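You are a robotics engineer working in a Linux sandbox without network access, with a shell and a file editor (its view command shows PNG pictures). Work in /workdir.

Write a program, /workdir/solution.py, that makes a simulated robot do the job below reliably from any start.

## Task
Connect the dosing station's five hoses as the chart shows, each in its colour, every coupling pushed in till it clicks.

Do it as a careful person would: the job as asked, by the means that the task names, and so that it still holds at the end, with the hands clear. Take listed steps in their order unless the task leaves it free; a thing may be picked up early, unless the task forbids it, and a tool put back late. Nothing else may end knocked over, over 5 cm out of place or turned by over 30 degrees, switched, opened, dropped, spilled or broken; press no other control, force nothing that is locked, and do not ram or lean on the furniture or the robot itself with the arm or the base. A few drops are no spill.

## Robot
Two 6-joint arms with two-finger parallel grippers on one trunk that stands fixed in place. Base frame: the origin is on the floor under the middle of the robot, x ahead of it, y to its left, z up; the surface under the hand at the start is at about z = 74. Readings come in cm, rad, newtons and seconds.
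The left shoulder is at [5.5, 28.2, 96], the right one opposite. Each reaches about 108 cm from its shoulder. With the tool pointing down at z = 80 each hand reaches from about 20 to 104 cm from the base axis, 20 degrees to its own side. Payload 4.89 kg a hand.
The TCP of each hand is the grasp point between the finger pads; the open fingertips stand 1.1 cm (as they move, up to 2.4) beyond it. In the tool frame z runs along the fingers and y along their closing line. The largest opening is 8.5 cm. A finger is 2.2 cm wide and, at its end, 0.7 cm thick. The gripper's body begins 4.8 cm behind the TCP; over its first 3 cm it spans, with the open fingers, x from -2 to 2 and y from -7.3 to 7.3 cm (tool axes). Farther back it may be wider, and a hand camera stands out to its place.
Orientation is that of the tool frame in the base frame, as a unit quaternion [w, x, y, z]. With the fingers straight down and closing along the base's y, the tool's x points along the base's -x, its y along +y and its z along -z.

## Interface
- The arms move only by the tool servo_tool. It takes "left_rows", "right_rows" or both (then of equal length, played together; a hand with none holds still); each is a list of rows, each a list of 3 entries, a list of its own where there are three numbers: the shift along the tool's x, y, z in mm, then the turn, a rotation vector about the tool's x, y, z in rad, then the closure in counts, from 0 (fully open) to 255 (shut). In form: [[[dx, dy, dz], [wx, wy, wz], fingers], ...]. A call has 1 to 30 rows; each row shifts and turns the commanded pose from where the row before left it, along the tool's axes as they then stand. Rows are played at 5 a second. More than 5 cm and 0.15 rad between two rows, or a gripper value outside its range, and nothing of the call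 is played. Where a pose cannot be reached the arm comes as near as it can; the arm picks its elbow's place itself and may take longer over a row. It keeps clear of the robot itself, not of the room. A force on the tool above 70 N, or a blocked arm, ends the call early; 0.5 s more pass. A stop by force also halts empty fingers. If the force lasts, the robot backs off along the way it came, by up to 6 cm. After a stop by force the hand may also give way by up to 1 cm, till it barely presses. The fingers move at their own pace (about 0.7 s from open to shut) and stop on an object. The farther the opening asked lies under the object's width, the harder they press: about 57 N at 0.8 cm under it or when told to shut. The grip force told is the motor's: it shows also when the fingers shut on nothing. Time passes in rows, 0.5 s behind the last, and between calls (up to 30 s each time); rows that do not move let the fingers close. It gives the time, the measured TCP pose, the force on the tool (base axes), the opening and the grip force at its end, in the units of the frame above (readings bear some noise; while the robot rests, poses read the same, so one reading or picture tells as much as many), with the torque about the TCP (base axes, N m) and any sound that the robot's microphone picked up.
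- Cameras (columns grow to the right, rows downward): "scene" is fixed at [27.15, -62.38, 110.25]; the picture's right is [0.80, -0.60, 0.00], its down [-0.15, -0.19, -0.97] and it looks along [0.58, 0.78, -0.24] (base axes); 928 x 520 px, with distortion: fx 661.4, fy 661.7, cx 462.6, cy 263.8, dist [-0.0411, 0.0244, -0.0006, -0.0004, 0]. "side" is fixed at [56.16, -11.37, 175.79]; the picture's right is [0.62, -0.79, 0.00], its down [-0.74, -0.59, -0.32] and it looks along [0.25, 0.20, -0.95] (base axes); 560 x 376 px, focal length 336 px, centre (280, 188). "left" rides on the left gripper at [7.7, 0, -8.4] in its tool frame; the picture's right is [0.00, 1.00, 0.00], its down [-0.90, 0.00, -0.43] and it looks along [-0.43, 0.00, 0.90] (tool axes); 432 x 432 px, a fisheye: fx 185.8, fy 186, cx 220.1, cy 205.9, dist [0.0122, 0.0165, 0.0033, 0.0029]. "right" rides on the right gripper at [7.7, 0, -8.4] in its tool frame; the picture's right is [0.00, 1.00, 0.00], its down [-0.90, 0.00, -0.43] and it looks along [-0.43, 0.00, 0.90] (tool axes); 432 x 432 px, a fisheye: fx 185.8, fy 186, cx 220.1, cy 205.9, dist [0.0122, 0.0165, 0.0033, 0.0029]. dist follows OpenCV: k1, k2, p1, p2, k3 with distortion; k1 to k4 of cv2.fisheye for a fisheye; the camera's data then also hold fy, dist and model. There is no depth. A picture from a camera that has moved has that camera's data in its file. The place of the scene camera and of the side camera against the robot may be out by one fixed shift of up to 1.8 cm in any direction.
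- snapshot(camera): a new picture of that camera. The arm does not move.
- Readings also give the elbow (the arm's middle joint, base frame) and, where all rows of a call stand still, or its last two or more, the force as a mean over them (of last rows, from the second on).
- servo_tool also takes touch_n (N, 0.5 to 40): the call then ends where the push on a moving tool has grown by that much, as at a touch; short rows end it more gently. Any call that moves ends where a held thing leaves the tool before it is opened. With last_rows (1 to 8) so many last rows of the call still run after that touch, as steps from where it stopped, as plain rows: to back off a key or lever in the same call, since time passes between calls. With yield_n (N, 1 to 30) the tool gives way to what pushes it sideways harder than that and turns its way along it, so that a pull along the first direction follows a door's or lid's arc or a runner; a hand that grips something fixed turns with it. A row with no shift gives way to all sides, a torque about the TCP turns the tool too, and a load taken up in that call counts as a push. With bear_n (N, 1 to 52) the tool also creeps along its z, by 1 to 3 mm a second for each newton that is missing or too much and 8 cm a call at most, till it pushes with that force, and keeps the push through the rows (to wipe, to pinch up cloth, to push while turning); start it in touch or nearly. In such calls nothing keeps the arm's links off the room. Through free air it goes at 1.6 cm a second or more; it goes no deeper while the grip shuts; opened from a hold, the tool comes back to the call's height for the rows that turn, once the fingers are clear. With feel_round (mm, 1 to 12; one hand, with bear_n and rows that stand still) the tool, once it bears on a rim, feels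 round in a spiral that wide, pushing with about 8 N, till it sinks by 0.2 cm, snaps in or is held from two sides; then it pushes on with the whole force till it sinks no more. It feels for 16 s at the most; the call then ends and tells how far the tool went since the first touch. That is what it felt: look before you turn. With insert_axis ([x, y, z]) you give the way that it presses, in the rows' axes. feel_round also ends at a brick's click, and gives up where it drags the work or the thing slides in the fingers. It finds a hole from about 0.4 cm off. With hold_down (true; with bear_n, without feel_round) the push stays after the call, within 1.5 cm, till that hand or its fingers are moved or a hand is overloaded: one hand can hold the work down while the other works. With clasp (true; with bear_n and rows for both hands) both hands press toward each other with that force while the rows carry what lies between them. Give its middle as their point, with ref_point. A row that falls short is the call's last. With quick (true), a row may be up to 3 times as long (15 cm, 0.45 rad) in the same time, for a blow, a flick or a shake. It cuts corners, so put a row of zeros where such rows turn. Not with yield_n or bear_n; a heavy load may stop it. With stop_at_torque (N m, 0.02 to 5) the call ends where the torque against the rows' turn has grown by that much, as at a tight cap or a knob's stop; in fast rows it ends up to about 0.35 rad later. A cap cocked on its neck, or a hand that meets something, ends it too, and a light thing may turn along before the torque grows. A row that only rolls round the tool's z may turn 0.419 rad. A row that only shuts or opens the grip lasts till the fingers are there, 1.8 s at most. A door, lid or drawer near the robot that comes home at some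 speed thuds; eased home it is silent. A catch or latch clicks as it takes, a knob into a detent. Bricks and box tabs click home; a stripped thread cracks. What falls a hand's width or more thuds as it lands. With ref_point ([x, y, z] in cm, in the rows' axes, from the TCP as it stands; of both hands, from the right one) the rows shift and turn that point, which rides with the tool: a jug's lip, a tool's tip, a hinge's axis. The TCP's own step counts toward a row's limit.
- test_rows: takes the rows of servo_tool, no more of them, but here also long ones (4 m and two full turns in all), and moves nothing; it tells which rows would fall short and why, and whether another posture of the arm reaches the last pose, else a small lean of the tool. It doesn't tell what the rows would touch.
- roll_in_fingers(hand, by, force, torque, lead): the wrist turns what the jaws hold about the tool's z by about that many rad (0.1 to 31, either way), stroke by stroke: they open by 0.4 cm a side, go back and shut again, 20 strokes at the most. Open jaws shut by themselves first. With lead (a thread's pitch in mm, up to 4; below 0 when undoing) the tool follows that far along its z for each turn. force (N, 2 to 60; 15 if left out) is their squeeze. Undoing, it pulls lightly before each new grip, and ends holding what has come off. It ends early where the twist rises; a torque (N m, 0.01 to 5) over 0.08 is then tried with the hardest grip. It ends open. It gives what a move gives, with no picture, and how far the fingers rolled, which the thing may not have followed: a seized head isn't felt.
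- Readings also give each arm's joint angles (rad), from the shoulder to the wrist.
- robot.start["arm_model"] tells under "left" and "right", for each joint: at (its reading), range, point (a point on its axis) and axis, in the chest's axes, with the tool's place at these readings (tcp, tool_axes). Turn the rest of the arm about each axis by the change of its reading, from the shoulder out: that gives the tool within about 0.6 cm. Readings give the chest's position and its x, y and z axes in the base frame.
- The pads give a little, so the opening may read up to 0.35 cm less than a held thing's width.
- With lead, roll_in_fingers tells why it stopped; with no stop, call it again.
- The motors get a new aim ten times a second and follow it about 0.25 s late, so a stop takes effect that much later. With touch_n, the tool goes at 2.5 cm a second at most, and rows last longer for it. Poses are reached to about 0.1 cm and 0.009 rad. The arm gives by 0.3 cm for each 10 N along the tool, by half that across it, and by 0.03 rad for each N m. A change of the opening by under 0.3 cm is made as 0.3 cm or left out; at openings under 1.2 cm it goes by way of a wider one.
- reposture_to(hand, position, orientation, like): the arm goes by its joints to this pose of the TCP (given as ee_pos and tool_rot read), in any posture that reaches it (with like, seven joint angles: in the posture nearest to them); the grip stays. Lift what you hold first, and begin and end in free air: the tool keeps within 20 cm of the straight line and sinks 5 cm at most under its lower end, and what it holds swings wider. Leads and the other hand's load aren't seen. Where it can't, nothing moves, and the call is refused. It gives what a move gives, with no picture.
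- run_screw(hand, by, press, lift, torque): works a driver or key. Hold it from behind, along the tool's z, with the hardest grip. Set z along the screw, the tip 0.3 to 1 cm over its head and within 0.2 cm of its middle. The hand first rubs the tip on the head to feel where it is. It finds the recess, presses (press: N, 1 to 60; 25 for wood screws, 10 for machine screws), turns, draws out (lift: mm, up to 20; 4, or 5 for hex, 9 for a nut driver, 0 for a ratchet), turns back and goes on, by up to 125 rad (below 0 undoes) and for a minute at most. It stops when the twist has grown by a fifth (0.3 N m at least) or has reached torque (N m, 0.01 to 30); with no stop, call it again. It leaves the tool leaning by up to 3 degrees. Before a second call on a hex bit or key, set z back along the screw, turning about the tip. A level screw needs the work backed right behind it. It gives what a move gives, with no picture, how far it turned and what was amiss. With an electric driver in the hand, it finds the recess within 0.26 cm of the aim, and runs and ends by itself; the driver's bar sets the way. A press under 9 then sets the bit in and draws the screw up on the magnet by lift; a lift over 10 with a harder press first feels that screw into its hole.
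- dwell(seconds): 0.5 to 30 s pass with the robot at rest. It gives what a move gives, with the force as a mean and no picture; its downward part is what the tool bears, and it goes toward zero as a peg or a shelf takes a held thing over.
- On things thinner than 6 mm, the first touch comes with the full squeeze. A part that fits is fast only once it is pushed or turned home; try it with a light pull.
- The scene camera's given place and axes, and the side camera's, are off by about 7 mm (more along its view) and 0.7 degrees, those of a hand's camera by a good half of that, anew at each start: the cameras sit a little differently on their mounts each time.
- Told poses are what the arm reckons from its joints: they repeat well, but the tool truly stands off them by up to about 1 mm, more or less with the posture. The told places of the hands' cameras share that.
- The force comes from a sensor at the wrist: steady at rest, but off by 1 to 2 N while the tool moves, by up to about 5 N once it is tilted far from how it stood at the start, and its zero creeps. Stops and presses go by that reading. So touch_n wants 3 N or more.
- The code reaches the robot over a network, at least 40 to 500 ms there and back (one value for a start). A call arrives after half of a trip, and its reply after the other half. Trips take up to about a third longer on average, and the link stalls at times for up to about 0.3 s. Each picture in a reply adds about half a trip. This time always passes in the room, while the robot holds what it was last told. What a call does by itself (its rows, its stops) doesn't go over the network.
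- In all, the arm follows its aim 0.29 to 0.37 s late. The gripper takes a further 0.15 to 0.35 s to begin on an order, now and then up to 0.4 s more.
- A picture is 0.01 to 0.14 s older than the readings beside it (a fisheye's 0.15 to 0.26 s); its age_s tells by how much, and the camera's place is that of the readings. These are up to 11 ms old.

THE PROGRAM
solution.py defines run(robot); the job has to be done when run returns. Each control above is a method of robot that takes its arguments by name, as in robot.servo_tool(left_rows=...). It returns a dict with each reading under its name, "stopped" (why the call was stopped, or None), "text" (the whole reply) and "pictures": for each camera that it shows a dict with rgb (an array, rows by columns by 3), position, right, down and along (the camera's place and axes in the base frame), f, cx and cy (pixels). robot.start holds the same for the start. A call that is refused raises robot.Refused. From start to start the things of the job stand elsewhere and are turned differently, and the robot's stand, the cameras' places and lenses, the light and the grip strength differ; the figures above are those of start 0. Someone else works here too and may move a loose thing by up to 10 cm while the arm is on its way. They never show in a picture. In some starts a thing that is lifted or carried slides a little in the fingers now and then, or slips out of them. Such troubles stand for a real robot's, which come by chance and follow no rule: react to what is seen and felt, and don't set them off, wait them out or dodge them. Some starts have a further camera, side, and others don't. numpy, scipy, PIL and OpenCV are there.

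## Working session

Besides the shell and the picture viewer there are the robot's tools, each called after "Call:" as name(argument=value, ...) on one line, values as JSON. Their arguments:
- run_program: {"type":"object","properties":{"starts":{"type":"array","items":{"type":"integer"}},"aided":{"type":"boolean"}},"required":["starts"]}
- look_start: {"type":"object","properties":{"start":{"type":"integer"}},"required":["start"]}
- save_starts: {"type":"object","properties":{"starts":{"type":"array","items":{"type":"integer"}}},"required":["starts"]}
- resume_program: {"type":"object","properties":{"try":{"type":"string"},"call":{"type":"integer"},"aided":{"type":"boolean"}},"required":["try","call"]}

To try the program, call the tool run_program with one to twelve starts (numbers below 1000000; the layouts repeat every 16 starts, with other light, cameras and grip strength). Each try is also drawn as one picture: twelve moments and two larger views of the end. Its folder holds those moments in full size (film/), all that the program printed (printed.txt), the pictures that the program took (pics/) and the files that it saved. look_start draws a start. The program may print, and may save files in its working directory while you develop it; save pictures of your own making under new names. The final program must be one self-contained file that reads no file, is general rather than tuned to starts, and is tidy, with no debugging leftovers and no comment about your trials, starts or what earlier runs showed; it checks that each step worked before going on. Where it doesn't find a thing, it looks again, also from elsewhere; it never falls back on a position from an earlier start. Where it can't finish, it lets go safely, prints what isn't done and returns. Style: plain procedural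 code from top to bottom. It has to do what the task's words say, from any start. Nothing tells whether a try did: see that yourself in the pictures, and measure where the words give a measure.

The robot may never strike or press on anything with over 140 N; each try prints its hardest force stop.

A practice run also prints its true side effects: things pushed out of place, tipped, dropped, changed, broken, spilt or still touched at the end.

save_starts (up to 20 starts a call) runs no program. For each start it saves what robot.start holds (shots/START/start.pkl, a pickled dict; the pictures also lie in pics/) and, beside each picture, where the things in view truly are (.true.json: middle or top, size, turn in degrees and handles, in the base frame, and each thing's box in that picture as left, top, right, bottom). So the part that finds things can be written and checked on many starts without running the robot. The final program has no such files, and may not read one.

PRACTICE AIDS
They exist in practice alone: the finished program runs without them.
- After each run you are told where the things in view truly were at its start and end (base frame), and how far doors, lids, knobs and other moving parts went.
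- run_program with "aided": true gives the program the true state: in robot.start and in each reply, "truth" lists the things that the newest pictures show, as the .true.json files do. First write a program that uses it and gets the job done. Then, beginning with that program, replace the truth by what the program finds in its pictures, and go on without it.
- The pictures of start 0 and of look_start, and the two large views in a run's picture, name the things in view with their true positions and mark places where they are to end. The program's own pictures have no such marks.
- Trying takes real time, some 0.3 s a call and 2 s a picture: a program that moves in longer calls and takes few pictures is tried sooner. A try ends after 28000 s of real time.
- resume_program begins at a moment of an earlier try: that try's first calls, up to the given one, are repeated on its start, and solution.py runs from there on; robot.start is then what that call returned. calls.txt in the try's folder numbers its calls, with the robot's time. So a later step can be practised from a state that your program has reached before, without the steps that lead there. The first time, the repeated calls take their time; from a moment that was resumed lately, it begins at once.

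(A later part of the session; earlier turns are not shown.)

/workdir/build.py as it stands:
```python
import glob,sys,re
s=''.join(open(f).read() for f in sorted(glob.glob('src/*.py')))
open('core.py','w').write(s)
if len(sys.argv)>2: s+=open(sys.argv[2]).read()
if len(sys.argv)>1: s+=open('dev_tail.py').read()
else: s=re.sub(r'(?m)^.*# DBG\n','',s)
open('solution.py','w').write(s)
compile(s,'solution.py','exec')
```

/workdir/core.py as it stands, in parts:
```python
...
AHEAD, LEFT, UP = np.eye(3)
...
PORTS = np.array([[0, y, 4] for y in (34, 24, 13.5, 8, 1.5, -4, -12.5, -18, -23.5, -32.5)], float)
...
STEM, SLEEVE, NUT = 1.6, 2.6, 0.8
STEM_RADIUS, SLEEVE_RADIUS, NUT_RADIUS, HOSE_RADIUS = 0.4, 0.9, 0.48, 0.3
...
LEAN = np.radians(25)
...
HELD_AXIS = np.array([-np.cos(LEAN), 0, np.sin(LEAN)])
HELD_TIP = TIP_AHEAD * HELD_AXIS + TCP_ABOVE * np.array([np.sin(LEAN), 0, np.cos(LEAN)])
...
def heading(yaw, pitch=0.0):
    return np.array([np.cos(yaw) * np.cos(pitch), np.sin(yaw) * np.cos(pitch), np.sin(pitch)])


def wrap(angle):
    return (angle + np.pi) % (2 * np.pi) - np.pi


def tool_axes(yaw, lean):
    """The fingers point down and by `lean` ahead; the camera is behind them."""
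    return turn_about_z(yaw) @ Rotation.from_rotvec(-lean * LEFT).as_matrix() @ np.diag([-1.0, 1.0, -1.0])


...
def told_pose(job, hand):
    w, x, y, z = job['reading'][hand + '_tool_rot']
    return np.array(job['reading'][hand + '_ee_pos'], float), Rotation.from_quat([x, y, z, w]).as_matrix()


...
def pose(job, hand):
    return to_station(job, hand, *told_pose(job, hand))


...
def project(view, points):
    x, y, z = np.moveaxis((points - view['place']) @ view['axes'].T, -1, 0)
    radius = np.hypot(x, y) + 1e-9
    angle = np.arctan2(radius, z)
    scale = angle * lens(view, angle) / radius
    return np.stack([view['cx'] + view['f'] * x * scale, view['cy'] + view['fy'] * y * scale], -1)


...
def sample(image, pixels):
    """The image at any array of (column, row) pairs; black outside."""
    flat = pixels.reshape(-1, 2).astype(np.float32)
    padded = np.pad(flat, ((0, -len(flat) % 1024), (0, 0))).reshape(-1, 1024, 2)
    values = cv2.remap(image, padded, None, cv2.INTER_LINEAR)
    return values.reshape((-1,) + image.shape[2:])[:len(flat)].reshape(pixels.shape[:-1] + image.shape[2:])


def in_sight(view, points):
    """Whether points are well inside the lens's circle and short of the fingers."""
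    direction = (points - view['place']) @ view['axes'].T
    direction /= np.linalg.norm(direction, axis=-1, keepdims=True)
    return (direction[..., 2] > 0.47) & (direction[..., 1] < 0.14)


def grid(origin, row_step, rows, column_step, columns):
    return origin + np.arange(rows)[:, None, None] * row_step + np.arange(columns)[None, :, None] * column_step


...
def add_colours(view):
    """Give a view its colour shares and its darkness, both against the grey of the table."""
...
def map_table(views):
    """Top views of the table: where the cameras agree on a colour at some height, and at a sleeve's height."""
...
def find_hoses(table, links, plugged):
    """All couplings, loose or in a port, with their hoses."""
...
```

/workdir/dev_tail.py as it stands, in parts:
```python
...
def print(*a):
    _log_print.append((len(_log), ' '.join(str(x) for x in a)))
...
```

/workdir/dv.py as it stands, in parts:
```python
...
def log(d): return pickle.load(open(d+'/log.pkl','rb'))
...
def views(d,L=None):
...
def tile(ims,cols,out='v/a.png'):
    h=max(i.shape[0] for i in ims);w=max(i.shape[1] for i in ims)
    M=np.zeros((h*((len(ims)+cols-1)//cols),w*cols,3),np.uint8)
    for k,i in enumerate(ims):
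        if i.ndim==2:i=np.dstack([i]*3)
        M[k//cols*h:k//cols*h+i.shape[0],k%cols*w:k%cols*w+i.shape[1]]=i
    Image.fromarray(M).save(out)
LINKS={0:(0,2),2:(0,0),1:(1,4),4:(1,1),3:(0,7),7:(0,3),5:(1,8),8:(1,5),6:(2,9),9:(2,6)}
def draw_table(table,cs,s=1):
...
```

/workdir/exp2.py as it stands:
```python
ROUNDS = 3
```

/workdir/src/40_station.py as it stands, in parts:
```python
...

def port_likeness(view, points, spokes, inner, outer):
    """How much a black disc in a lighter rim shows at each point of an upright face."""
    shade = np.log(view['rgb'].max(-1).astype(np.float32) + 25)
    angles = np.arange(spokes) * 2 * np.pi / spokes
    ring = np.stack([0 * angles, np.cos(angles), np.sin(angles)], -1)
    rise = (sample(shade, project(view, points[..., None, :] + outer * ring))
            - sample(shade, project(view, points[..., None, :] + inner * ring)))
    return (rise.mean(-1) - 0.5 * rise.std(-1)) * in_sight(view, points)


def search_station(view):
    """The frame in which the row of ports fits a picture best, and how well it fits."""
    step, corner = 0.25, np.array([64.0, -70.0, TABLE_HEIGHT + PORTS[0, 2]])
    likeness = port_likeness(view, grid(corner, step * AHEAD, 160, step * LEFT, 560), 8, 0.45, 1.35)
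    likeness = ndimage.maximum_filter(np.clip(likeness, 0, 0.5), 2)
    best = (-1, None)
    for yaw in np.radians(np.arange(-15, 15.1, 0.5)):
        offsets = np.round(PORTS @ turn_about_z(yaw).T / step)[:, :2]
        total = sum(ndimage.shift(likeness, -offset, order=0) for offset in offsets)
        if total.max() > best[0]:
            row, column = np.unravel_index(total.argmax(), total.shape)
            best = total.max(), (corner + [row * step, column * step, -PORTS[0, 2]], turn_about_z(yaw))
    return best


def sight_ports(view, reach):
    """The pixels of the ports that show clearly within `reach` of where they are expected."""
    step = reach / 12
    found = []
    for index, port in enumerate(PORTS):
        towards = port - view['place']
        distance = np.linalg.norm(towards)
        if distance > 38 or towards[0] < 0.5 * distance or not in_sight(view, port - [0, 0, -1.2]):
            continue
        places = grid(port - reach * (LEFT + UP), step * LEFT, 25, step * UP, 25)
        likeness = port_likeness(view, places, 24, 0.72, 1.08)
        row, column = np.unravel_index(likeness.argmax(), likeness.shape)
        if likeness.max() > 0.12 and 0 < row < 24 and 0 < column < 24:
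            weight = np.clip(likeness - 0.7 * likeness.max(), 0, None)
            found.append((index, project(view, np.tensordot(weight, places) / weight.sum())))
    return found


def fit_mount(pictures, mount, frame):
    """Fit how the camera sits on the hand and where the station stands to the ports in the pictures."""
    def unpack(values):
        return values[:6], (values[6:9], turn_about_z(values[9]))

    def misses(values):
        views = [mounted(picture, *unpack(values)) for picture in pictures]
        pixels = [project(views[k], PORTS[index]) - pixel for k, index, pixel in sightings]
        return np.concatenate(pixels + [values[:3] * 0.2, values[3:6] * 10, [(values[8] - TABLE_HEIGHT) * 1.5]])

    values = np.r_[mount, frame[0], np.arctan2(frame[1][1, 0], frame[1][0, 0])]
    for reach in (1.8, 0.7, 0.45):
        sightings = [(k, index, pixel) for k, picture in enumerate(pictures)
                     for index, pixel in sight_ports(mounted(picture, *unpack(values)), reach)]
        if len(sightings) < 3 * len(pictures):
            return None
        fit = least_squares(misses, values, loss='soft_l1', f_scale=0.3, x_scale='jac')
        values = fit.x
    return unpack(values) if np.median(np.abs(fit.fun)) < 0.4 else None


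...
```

```bash
cd /workdir && cat > inhand.py <<'E'
from dv import *
from core import *
import sys
ims=[]
for d in sys.argv[1:]:
    L=log(d)
    for v in views(d,L):
        if v['stack'][2] not in('pick','connect','plug','in_hand','check_hold'): continue
        h=v['hand'];r=[e['reply'] for e in L[:v['call']] if h+'_width' in e['reply']][-1]
        if abs(r[h+'_width']-1.8)>.3: continue
        job={'reading':r,'frame':L[v['call']-1]['frame']}
        p,a=pose(job,h)
        nom=p+a@HELD_TIP
        t=min(v['truth'],key=lambda t:np.linalg.norm(t['c']-(nom-2.1*a@HELD_AXIS)))
        pb,ab=told_pose(job,h)
        F=ab@tool_axes(0,LEAN).T
        e=F.T@(np.array(t['centre'])-(pb+ab@(HELD_TIP-2.1*HELD_AXIS)))
        print(d[9:],v['call'],v['stack'][2],h[0],'centre off',e.round(2),'tilt',t.get('tilt'),'yaw',round(np.degrees(wrap(t['yaw_']-np.arctan2(F[1,0],F[0,0])))),'true',t['centre'],'frame',job['frame'][h][0].round(2))
        c0=np.round(project(v,nom-2.5*a@HELD_AXIS)).astype(int)-(30,35)
        im=cv2.resize(v['rgb'][c0[1]:c0[1]+75,c0[0]:c0[0]+60],None,fx=3,fy=3,interpolation=cv2.INTER_CUBIC)[::-1,::-1].copy()
        cv2.putText(im,'%s %d'%(d[14:],v['call']),(2,14),0,.5,(255,255,0),1);ims.append(im)
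tile(ims[:40],10)
E
python3 inhand.py runs/007_start7 runs/007_start14 | awk '$3!="plug" || prev!="plug"{print} {prev=$3}'
```

```text
start7 45 connect l centre off [-0.1   0.02  0.05] tilt 90 yaw 0 true [74.9, 26.7, 74.9] frame [89.55 10.97 73.96]
start7 51 connect l centre off [-0.04  0.    0.07] tilt 90 yaw 0 true [86.8, 24.5, 78.0] frame [89.55 10.97 73.96]
start7 81 connect l centre off [ 0.12 -0.06 -0.36] tilt 86 yaw -2 true [80.9, 38.2, 74.9] frame [89.55 10.97 73.96]
start7 87 connect l centre off [ 0.12  0.01 -0.33] tilt 86 yaw 0 true [87.0, 45.0, 77.8] frame [89.55 10.97 73.96]
start7 91 connect l centre off [ 0.14  0.05 -0.4 ] tilt 85 yaw -1 true [87.0, 45.0, 77.9] frame [89.55 10.97 73.96]
start7 94 connect l centre off [ 0.07  0.07 -0.37] tilt 86 yaw 0 true [87.0, 45.0, 77.4] frame [89.55 10.97 73.96]
start7 97 connect l centre off [ 0.08  0.03 -0.36] tilt 86 yaw 0 true [87.0, 45.2, 77.8] frame [89.55 10.97 73.96]
start7 100 connect l centre off [ 0.12  0.01 -0.42] tilt 86 yaw -1 true [87.0, 44.8, 77.5] frame [89.55 10.97 73.96]
start7 103 connect l centre off [ 0.13  0.01 -0.31] tilt 87 yaw -1 true [87.0, 45.2, 77.6] frame [89.55 10.97 73.96]
start7 106 connect l centre off [ 0.11  0.05 -0.36] tilt 88 yaw 0 true [87.0, 44.8, 77.8] frame [89.55 10.97 73.96]
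start7 133 connect l centre off [ 0.35 -0.03 -0.3 ] tilt 87 yaw 0 true [78.2, 45.7, 74.9] frame [89.55 10.97 73.96]
start7 139 connect l centre off [ 0.37  0.   -0.22] tilt 95 yaw -1 true [87.3, 45.0, 77.8] frame [89.55 10.97 73.96]
start7 143 connect l centre off [ 0.35  0.03 -0.34] tilt 96 yaw 0 true [87.3, 45.0, 77.9] frame [89.55 10.97 73.96]
start7 147 connect l centre off [ 0.34  0.03 -0.26] tilt 99 yaw 0 true [86.4, 45.0, 77.0] frame [89.55 10.97 73.96]
start7 151 connect l centre off [ 0.36  0.06 -0.24] tilt 101 yaw 0 true [87.3, 45.3, 78.0] frame [89.55 10.97 73.96]
start7 154 connect l centre off [ 0.37  0.06 -0.22] tilt 101 yaw 0 true [87.3, 44.9, 77.7] frame [89.55 10.97 73.96]
start7 157 connect l centre off [ 0.36  0.11 -0.24] tilt 101 yaw 0 true [87.3, 45.3, 77.7] frame [89.55 10.97 73.96]
start7 161 connect l centre off [ 0.31  0.06 -0.22] tilt 102 yaw 0 true [87.3, 44.8, 78.0] frame [89.55 10.97 73.96]
start14 46 connect l centre off [ 0.04  0.07 -0.06] tilt 90 yaw 0 true [77.0, -5.5, 74.9] frame [89.54 -8.98 74.02]
start14 52 connect l centre off [ 0.04 -0.01 -0.04] tilt 90 yaw 0 true [86.9, -7.5, 78.0] frame [89.54 -8.98 74.02]
start14 56 connect l centre off [ 0.05 -0.04 -0.07] tilt 89 yaw 0 true [86.9, -7.5, 78.3] frame [89.54 -8.98 74.02]
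start14 59 connect l centre off [ 0.07 -0.01 -0.04] tilt 88 yaw 0 true [86.9, -7.5, 77.8] frame [89.54 -8.98 74.02]
start14 63 connect l centre off [ 0.03 -0.   -0.13] tilt 89 yaw 0 true [86.8, -7.3, 78.1] frame [89.54 -8.98 74.02]
start14 66 connect l centre off [ 0.12 -0.01 -0.07] tilt 89 yaw 0 true [86.9, -7.7, 77.9] frame [89.54 -8.98 74.02]
start14 69 connect l centre off [ 0.09  0.01 -0.09] tilt 89 yaw 0 true [86.9, -7.3, 77.9] frame [89.54 -8.98 74.02]
start14 73 connect l centre off [ 0.08 -0.05 -0.1 ] tilt 89 yaw -1 true [87.0, -7.8, 78.2] frame [89.54 -8.98 74.02]
start14 99 connect r centre off [ 0.35 -0.01 -0.2 ] tilt 90 yaw 1 true [79.3, -17.6, 74.9] frame [89.49 -8.9  74.09]
start14 106 connect r centre off [ 0.35 -0.04 -0.2 ] tilt 90 yaw 1 true [87.1, -12.9, 78.0] frame [89.49 -8.9  74.09]
```

View /workdir/v/a.png

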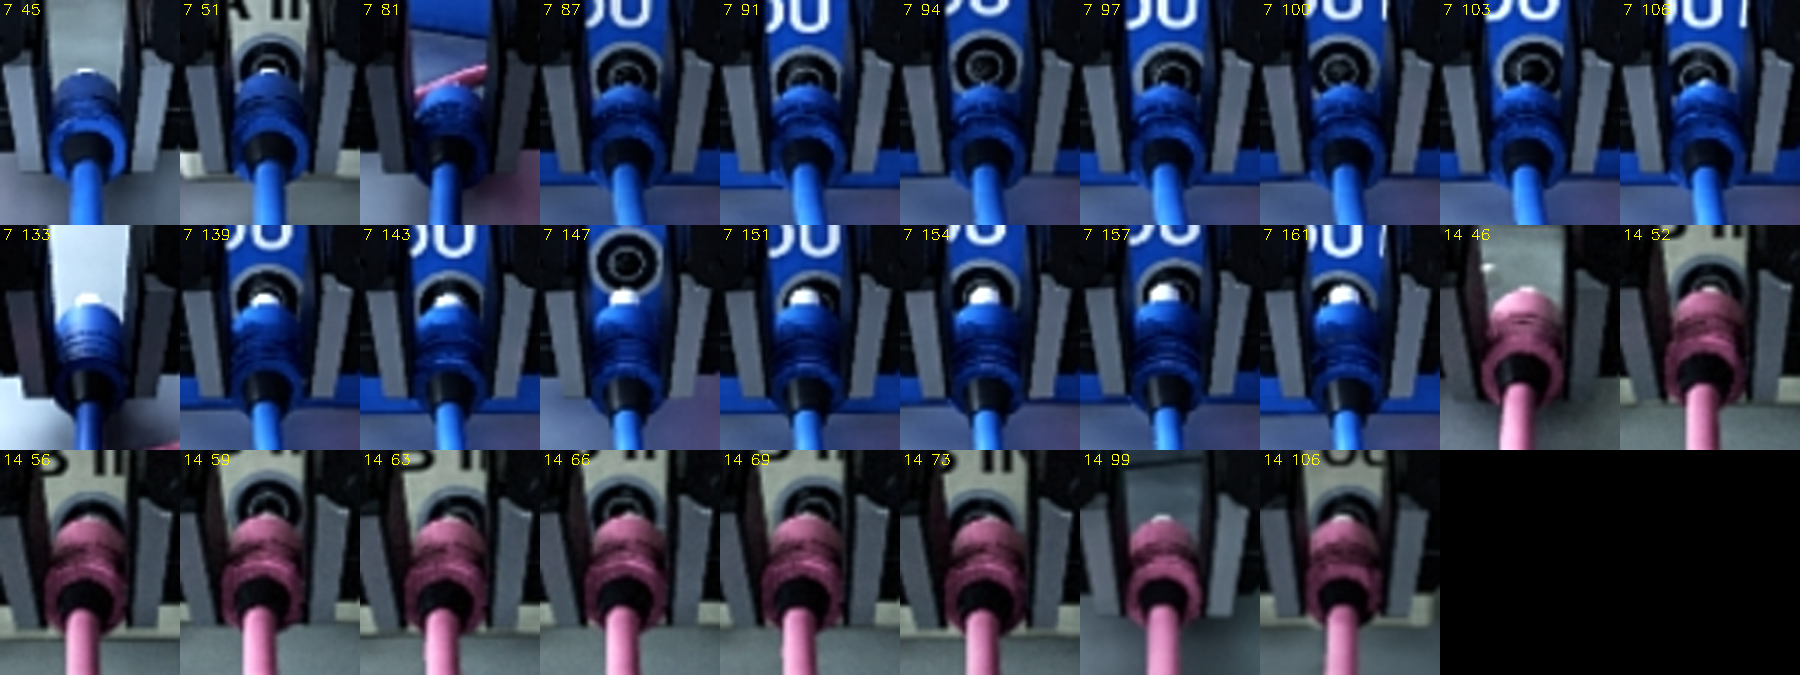

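```bash
cd /workdir && sed -n 72,82p runs/007_start8/calls.txt | cut -c1-220; grep -h -i -E "short|reach" runs/00[2-5]*/calls.txt runs/00[2-5]*/printed.txt | head -3 | cut -c1-400; cat > t2.py <<'E'
from dv import *
from core import *
L=log('runs/007_start8')
for i in range(73,80):
    r=L[i]['reply'];print(i+1,L[i]['name'],L[i]['stack'][1:4],r.get('stopped'),r.get('right_ee_pos'),r.get('right_ft_force'))
V=[v for v in views('runs/007_start8',L) if v['call']>60]
ims=[v['rgb'][::-1,::-1] for v in V if 'free_coupling' in v['stack']]
vs=[add_colours(v) for v in V if 'survey' in v['stack']][:4]
T=map_table(vs);cs=find_hoses(T,LINKS,{3})
ims.append(draw_table(T,cs,2)[:432,300:732])
V=[v for v in views('runs/007_start14') if v['call']>113]
ims+=[v['rgb'][::-1,::-1] for v in V if 'free_coupling' in v['stack']]
tile(ims,3)
E
python3 t2.py
```

```text
72 113.4 s snapshot
73 116.7 s test_rows
74 117.0 s test_rows
75 119.7 s servo_tool
76 120.0 s snapshot
77 121.7 s servo_tool
78 123.0 s servo_tool
79 124.4 s servo_tool
80 125.7 s servo_tool
81 127.6 s servo_tool
82 129.7 s servo_tool
74 test_rows ['free_coupling', 'connect_all', 'run'] None None None
75 servo_tool ['free_coupling', 'connect_all', 'run'] None [71.16, 13.48, 86.04] [0.1, 0.0, 0.3]
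76 snapshot ['free_coupling', 'connect_all', 'run'] None None None
77 servo_tool ['lower', 'free_coupling', 'connect_all'] None [71.14, 13.45, 78.52] [0.3, -0.2, 0.3]
78 servo_tool ['lower', 'free_coupling', 'connect_all'] stopped in row 3 (right hand): the force on the tool changed by as much as was asked; the commanded pose now lies on the row's line, as far along as the tool got [71.16, 13.47, 78.18] [-0.6, -0.3, 1.4]
79 servo_tool ['lower', 'free_coupling', 'connect_all'] None [71.16, 13.5, 78.3] [0.2, -0.2, 0.2]
80 servo_tool ['set_opening', 'let_go', 'free_coupling'] None [71.16, 13.5, 78.29] [0.2, -0.3, 0.2]
```

View /workdir/v/a.png

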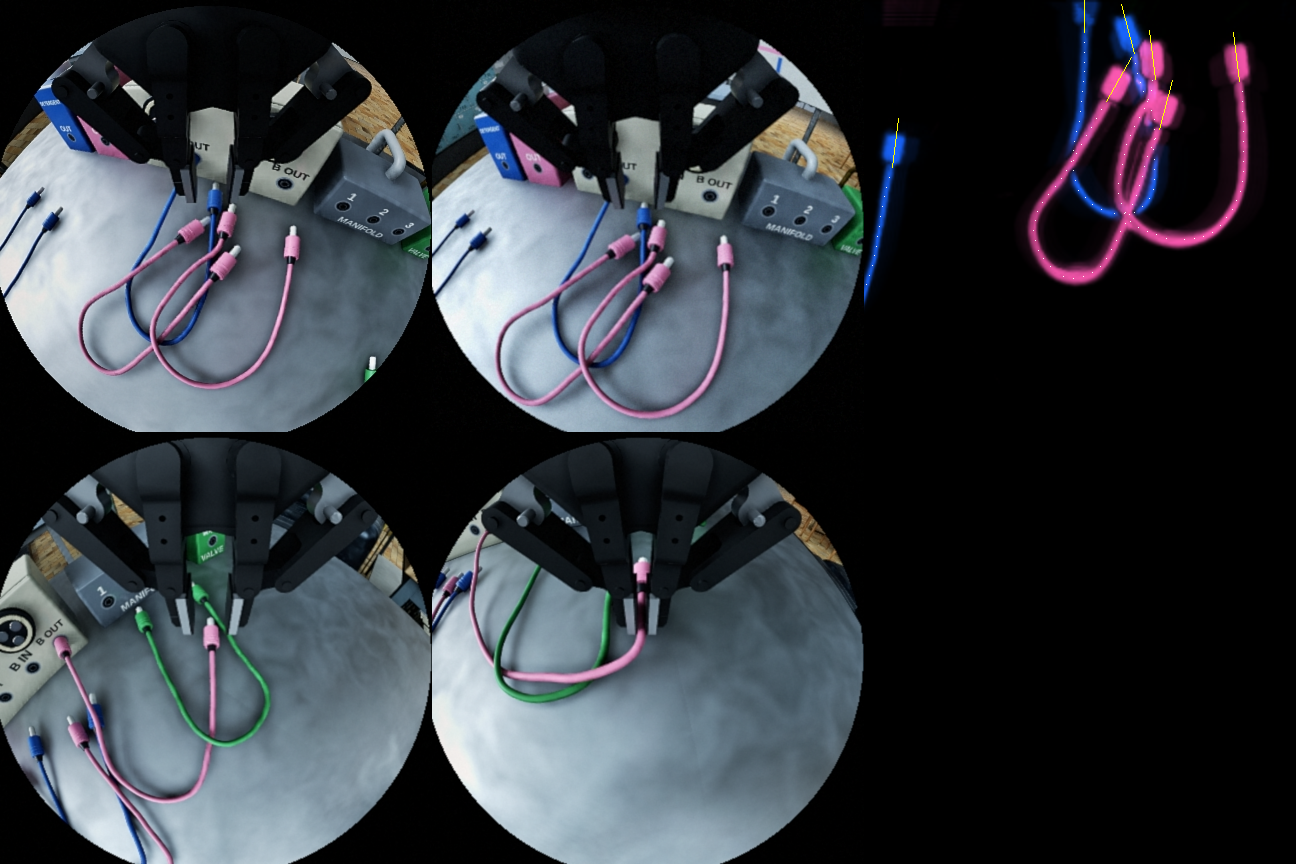

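```bash
cd /workdir && cat > t3.py <<'E'
from dv import *
from core import *
import sys
ims=[]
for d in sorted(glob.glob('runs/007*')):
    L=log(d);last=-9
    for v in views(d,L):
        if v['stack'][1]!='look' or v['stack'][2]!='plug':
            if v['stack'][1]!='plug' and 'plug' not in v['stack'][:3]: continue
        if v['call']-last<6: last=v['call'];continue
        last=v['call']
        h=v['hand'];r=[e['reply'] for e in L[:v['call']] if h+'_width' in e['reply']][-1]
        job={'reading':r,'frame':L[v['call']-1]['frame']}
        p,a=pose(job,h);nom=p+a@HELD_TIP
        port=PORTS[np.abs(PORTS[:,1]-nom[1]).argmin()]
        im=sample(v['rgb'],project(v,grid(port+1.5*UP+1.5*LEFT,-.015*UP,400,-.015*LEFT,200))).copy()
        prof=im[:,88:112].max(-1).mean(1)
        pl=np.zeros((400,100,3),np.uint8)
        cv2.polylines(pl,[np.c_[prof/2.6,np.arange(400)].astype(np.int32)],False,(255,255,255),1)
        t=min(v['truth'],key=lambda t:np.linalg.norm(t['c']-(nom-2.1*AHEAD)))
        pit=np.radians(t['tilt']-90);ax=heading(0,pit);up=heading(0,pit+np.pi/2);tip=t['c']+2.1*ax
        C=v['place']
        for b,rr in((0,.4),(1.6,.9),(4.2,.9),(4.2,.5),(5,.3)):
            q=tip-b*ax+rr*up;z=C[2]+(q[2]-C[2])*(-C[0])/(q[0]-C[0]);row=int((5.5-z)/.015)
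            cv2.line(pl,(0,row),(100,row),(255,255,0),1)
        cv2.circle(im,(100,100),60,(255,0,0),1)
        ims.append(np.hstack([im,pl]))
tile(ims,6)
E
python3 t3.py
```

```text
(no output)
```

View /workdir/v/a.png

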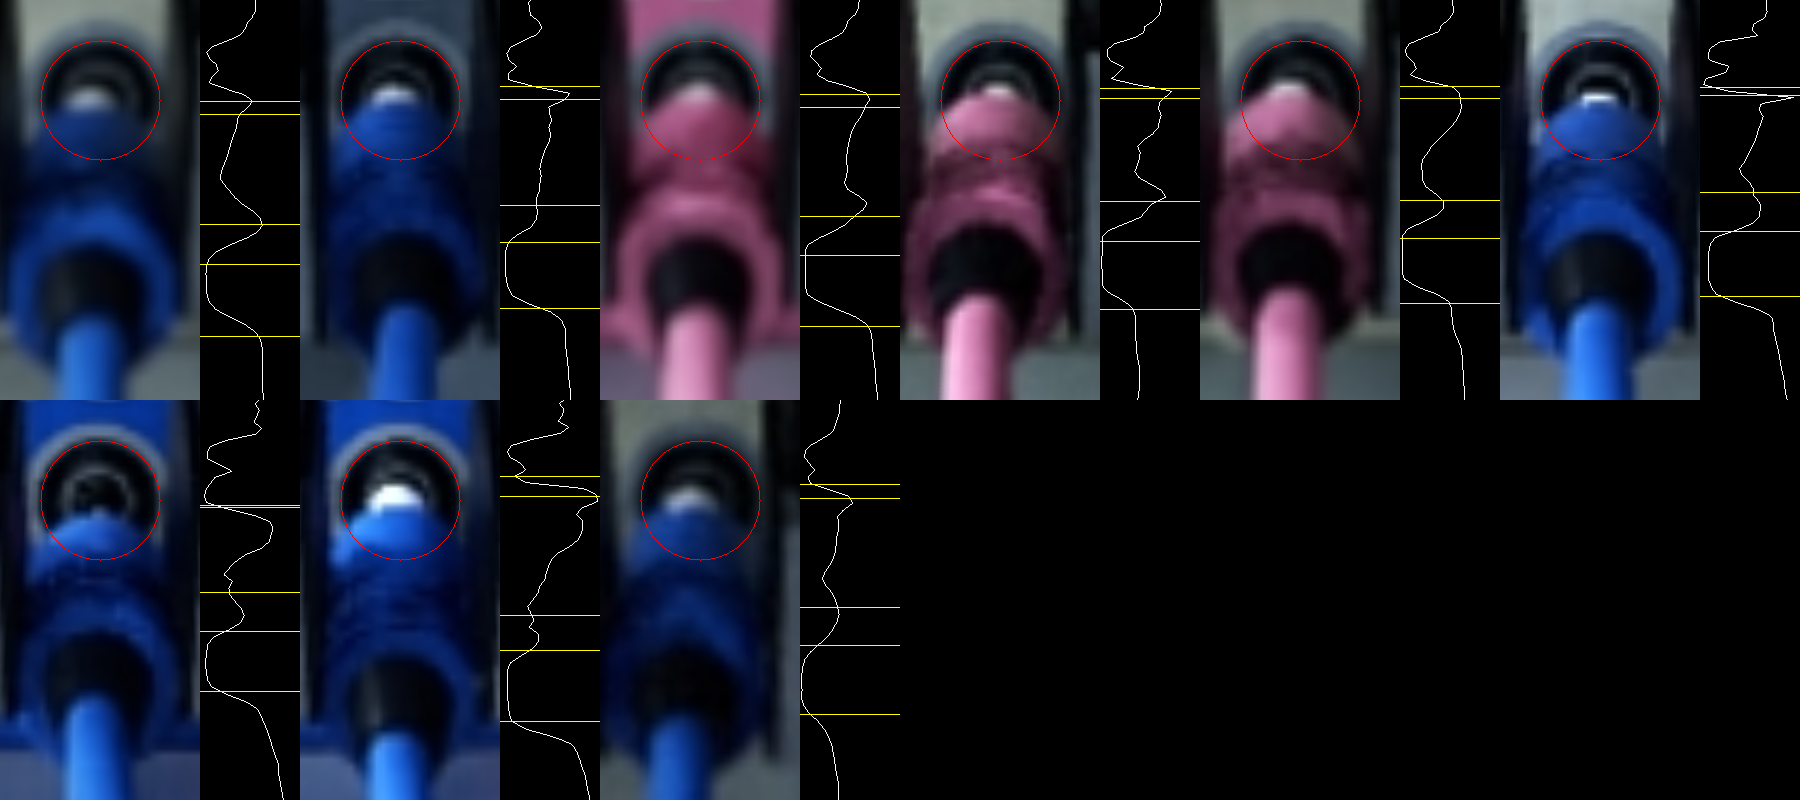

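```bash
cd /workdir && cat > t2.py <<'E'
from dv import *
for d in sorted(glob.glob('runs/00[67]*')):
    e=log(d)[-1]
    print(d,[(e['frame'][h][0].round(2).tolist(),round(e['frame'][h][1][1,0]*100,2),e['mount'][h][:3].round(2).tolist()) for h in ('left','right')])
E
python3 t2.py
```

```text
runs/006_start1 [([79.56, -4.01, 73.8], np.float64(0.31), [-0.12, -0.09, 0.6]), ([79.39, -3.98, 74.08], np.float64(-0.1), [0.52, 0.02, -0.81])]
runs/006_start10 [([79.55, 11.03, 73.99], np.float64(0.03), [0.34, 0.5, 0.58]), ([79.52, 10.99, 74.0], np.float64(-0.13), [-0.16, -0.16, 0.09])]
runs/006_start14 [([89.56, -9.04, 74.1], np.float64(-0.01), [-0.43, 0.07, 0.8]), ([89.48, -8.83, 74.02], np.float64(0.01), [0.1, -0.23, 0.03])]
runs/006_start6 [([84.55, -4.08, 74.13], np.float64(-0.17), [-0.12, 0.03, 1.04]), ([84.48, -3.86, 74.04], np.float64(-0.33), [0.13, 0.13, 0.3])]
runs/006_start7 [([89.54, 10.97, 74.01], np.float64(0.04), [0.15, -0.27, 0.07]), ([89.54, 11.04, 74.05], np.float64(-0.15), [0.41, 0.02, 0.11])]
runs/006_start8 [([79.44, 10.98, 73.99], np.float64(0.02), [-0.27, 0.3, -0.63]), ([79.54, 11.04, 74.06], np.float64(0.02), [0.18, -0.16, -0.55])]
runs/007_start1 [([79.44, -3.98, 74.12], np.float64(-0.14), [0.0, 0.11, 0.43]), ([79.38, -4.0, 74.05], np.float64(-0.26), [0.56, 0.05, -0.82])]
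runs/007_start14 [([89.54, -8.98, 74.02], np.float64(-0.12), [-0.34, 0.04, 0.81]), ([89.49, -8.9, 74.09], np.float64(0.08), [0.02, -0.1, 0.01])]
runs/007_start7 [([89.55, 10.97, 73.96], np.float64(0.05), [0.15, -0.3, 0.06]), ([89.56, 11.05, 74.08], np.float64(-0.22), [0.42, 0.03, 0.12])]
runs/007_start8 [([79.44, 10.99, 73.93], np.float64(-0.08), [-0.25, 0.23, -0.59]), ([79.55, 11.01, 74.05], np.float64(-0.08), [0.17, -0.16, -0.56])]
```

```bash
cd /workdir && python3 - <<'E'
s=open('src/40_station.py').read()
a=s.index('def port_likeness'); b=s.index('def search_station')
s=s[:a]+'''def port_likeness(view, points, angles, inner, outer):
    """How much a black disc in a lighter rim shows at each point of an upright face."""
    shade = np.log(view['rgb'].max(-1).astype(np.float32) + 25)
    ring = np.stack([0 * angles, np.cos(angles), np.sin(angles)], -1)
    rise = (sample(shade, project(view, points[..., None, :] + outer * ring))
            - sample(shade, project(view, points[..., None, :] + inner * ring)))
    return rise.mean(-1) - 0.5 * rise.std(-1)


def sight_port(view, port, reach, angles):
    """Where a port seems to be, by the given part of its rim; None if it isn't plain within `reach`."""
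    places = grid(PORTS[port] - reach * (LEFT + UP), reach / 12 * LEFT, 25, reach / 12 * UP, 25)
    likeness = port_likeness(view, places, angles, 0.72, 1.08)
    row, column = np.unravel_index(likeness.argmax(), likeness.shape)
    if likeness.max() < 0.12 or not (0 < row < 24 and 0 < column < 24):
        return None
    weight = np.clip(likeness - 0.7 * likeness.max(), 0, None)
    return np.tensordot(weight, places) / weight.sum()


'''+s[b:]
s=s.replace("""    likeness = port_likeness(view, grid(corner, step * AHEAD, 160, step * LEFT, 560), 8, 0.45, 1.35)
""","""    places = grid(corner, step * AHEAD, 160, step * LEFT, 560)
    likeness = port_likeness(view, places, np.arange(8) * np.pi / 4, 0.45, 1.35) * in_sight(view, places)
""")
a=s.index('def sight_ports'); b=s.index('def fit_mount')
s=s[:a]+'''def sight_ports(view, reach):
    """The pixels of the ports that show clearly within `reach` of where they are expected."""
    found = []
    for port, towards in enumerate(PORTS - view['place']):
        distance = np.linalg.norm(towards)
        if distance < min(38, 2 * towards[0]) and in_sight(view, PORTS[port] + 1.2 * UP):
            place = sight_port(view, port, reach, np.arange(24) * np.pi / 12)
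            if place is not None:
                found.append((port, project(view, place)))
    return found


'''+s[b:]
open('src/40_station.py','w').write(s)
s=open('src/60_close.py').read()
s+='''

def sight_stem(view, port, gap):
    """How far a held coupling's tip, `gap` before a port, is off its middle, and how it is pitched.

    From the port's black disc downward the picture shows the stem and sleeve, the black nut and the hose.
    """
    middle = sight_port(view, port, 0.6, np.radians(np.arange(35, 146, 5)))
    if middle is None:
        return None
    step, top = 0.03, 1.2
    patch = sample(view['rgb'].max(-1).astype(np.float32),
                   project(view, grid(middle + top * UP + 0.75 * LEFT, -step * UP, 220, -step * LEFT, 51)))
    rise = ndimage.gaussian_filter1d(np.sqrt(patch[:, 19:32].mean(1) + 10), 4, order=1)
    height, pitch = np.meshgrid(np.arange(-0.75, 0.76, step), np.radians(np.arange(-14, 14.1, 0.5)))
    camera = view['place'] - middle

    def row_of(behind, radius):
        x = -gap - behind * np.cos(pitch) - radius * np.sin(pitch)
        z = height - behind * np.sin(pitch) + radius * np.cos(pitch)
        return (top - camera[2] - (z - camera[2]) * camera[0] / (camera[0] - x)) / step

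    front = np.minimum(row_of(0, STEM_RADIUS), row_of(STEM, SLEEVE_RADIUS))
    edges = np.array([sign * np.interp(rows, np.arange(len(rise)), rise) for sign, rows in
                      ((1, front), (-1, row_of(STEM + SLEEVE, NUT_RADIUS)), (1, row_of(STEM + SLEEVE + NUT, HOSE_RADIUS)))])
    best = np.unravel_index(edges.sum(0).argmax(), height.shape)
    if edges[(slice(None),) + best].min() < 0.08:
        return None
    row = max(0, round(front[best]))
    cap = np.clip(patch[row:row + 11] / patch[row + 8:row + 16, 19:32].mean() * 2.5 - 0.75, 0, 1).sum(0) + 1e-6
    aside = 0.75 - step * (cap @ np.arange(51)) / cap.sum()
    print('edges', edges[(slice(None),) + best].round(2), (middle - PORTS[port]).round(2))  # DBG
    return np.array([0, aside, height[best]]), pitch[best]
'''
open('src/60_close.py','w').write(s)
E
python3 build.py dev exp2.py; cat > t3.py <<'E'
from dv import *
from core import *
import sys,core
core.print=lambda *a:globals().__setitem__('P',a[1:])
E=[]
for d in sorted(glob.glob(sys.argv[1])):
    L=log(d)
    for v in views(d,L):
        if 'plug' not in v['stack'][:3]: continue
        h=v['hand'];r=[e['reply'] for e in L[:v['call']] if h+'_width' in e['reply']][-1]
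        job={'reading':r,'frame':L[v['call']-1]['frame']}
        p,a=pose(job,h);nom=p+a@HELD_TIP
        port=np.abs(PORTS[:,1]-nom[1]).argmin()
        o=job['frame'][h][0];o=np.array([round(o[0]*2)/2,round(o[1]),74])
        t=min(v['truth'],key=lambda t:np.linalg.norm(t['c']-(nom-2.1*AHEAD)))
        pit=np.radians(t['tilt']-90);tip=np.array(t['centre'])-o+2.1*heading(t['yaw_'],pit)-PORTS[port]
        P='';s=sight_stem(v,port,-tip[0])
        print(d[9:],v['call'],h[0],port,'true',tip.round(2),t['tilt']-90,'| seen',s and (s[0][1:].round(2),round(np.degrees(s[1]),1)),*P)
        if s:E.append(np.r_[(s[0]-tip)[1:],np.degrees(s[1]-pit)])
print(np.mean(E,0),np.std(E,0))
E
python3 t3.py 'runs/007*'
```

```text
start1 51 l 3 true [-0.8   0.14  0.  ] 0 | seen (array([0.14, 0.06]), np.float64(-0.5)) [0.49 0.5  0.46] [0.   0.03 0.02]
start1 88 r 7 true [-0.5  -0.04  0.  ] 0 | seen (array([0.08, 0.03]), np.float64(-1.0)) [0.67 0.35 0.51] [0.   0.04 0.  ]
start1 125 l 1 true [-0.5  0.   0. ] 0 | seen (array([0.05, 0.  ]), np.float64(-1.0)) [0.5  0.48 0.56] [0.   0.   0.02]
start14 52 l 4 true [-0.5  0.   0. ] 0 | seen (array([0.1, 0. ]), np.float64(-1.0)) [0.59 0.54 0.46] [0.   0.03 0.03]
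start14 56 l 4 true [-0.5   0.    0.26] -1 | seen (array([0.09, 0.27]), np.float64(-1.0)) [0.67 0.41 0.39] [ 0.    0.01 -0.01]
start14 59 l 4 true [-0.5   0.   -0.27] -2 | seen (array([ 0.12, -0.27]), np.float64(-2.0)) [0.74 0.48 0.36] [0.   0.04 0.04]
start14 63 l 4 true [-0.6   0.2   0.06] -1 | seen (array([0.22, 0.06]), np.float64(-1.5)) [0.43 0.42 0.27] [0.   0.07 0.01]
start14 66 l 4 true [-0.5  -0.2  -0.14] -1 | seen (array([-0.06, -0.21]), np.float64(-2.0)) [0.73 0.39 0.6 ] [ 0.   -0.02  0.04]
start14 69 l 4 true [-0.5   0.2  -0.14] -1 | seen (array([ 0.22, -0.15]), np.float64(-1.0)) [0.64 0.44 0.26] [0.   0.07 0.04]
start14 73 l 4 true [-0.4  -0.34  0.16] -1 | seen (array([-0.12,  0.12]), np.float64(-2.0)) [0.48 0.41 0.65] [ 0.   -0.02  0.04]
start14 106 r 5 true [-0.3   0.14  0.  ] 0 | seen (array([ 0.2 , -0.03]), np.float64(-1.0)) [0.54 0.51 0.56] [0.   0.01 0.04]
start7 51 l 2 true [-0.6  0.   0. ] 0 | seen (array([ 0.09, -0.06]), np.float64(-0.5)) [0.78 0.49 0.53] [ 0.   -0.    0.02]
start7 87 l 0 true [-0.41  0.   -0.35] -4 | seen (array([ 0.09, -0.39]), np.float64(-4.5)) [0.73 0.41 0.54] [0.   0.05 0.  ]
start7 91 l 0 true [-0.41 -0.04 -0.28] -5 | seen (array([ 0.07, -0.27]), np.float64(-5.5)) [0.73 0.45 0.54] [ 0.    0.01 -0.  ]
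start7 94 l 0 true [-0.41  0.   -0.75] -4 | seen (array([ 0.09, -0.69]), np.float64(-4.0)) [0.62 0.41 0.56] [ 0.    0.01 -0.01]
start7 97 l 0 true [-0.41  0.2  -0.35] -4 | seen (array([ 0.23, -0.39]), np.float64(-5.0)) [0.7  0.52 0.48] [0.   0.02 0.03]
start7 100 l 0 true [-0.41 -0.24 -0.65] -4 | seen (array([-0.05, -0.6 ]), np.float64(-4.0)) [0.72 0.39 0.6 ] [ 0.   -0.03  0.02]
start7 103 l 0 true [-0.4   0.16 -0.51] -3 | seen (array([ 0.25, -0.57]), np.float64(-3.5)) [0.73 0.48 0.5 ] [0.   0.03 0.01]
start7 106 l 0 true [-0.4  -0.2  -0.27] -2 | seen (array([-0.09, -0.27]), np.float64(-3.0)) [0.74 0.44 0.59] [ 0.   -0.04  0.01]
start7 139 l 0 true [-0.11 -0.04 -0.02] 5 | seen (array([ 0.07, -0.12]), np.float64(4.5)) [0.75 0.35 0.58] [0.   0.02 0.01]
start7 143 l 0 true [-0.11  0.    0.12] 6 | seen (array([0.04, 0.12]), np.float64(5.0)) [0.78 0.3  0.62] [ 0.   -0.03 -0.01]
start7 147 l 0 true [-1.03  0.   -0.67] 9 | seen (array([ 0.04, -0.75]), np.float64(7.5)) [0.83 0.32 0.35] [ 0.    0.01 -0.01]
start7 151 l 0 true [-0.14  0.3   0.4 ] 11 | seen (array([0.23, 0.18]), np.float64(9.0)) [0.75 0.34 0.58] [0.   0.11 0.07]
start7 154 l 0 true [-0.14 -0.1   0.1 ] 11 | seen (array([-0.06,  0.  ]), np.float64(10.0)) [0.67 0.29 0.57] [ 0.   -0.02  0.01]
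start7 157 l 0 true [-0.14  0.3   0.1 ] 11 | seen (array([0.27, 0.09]), np.float64(10.5)) [0.54 0.34 0.54] [0.   0.03 0.01]
start7 161 l 0 true [-0.15 -0.2   0.44] 12 | seen (array([-0.08,  0.27]), np.float64(10.5)) [0.63 0.3  0.5 ] [ 0.  -0.1  0.1]
start8 52 l 3 true [-0.6  0.   0. ] 0 | seen (array([0.13, 0.03]), np.float64(-1.0)) [0.55 0.34 0.37] [0.   0.06 0.01]
[ 0.07843143 -0.02966835 -0.74074074] [0.06116598 0.06384904 0.49759366]
```

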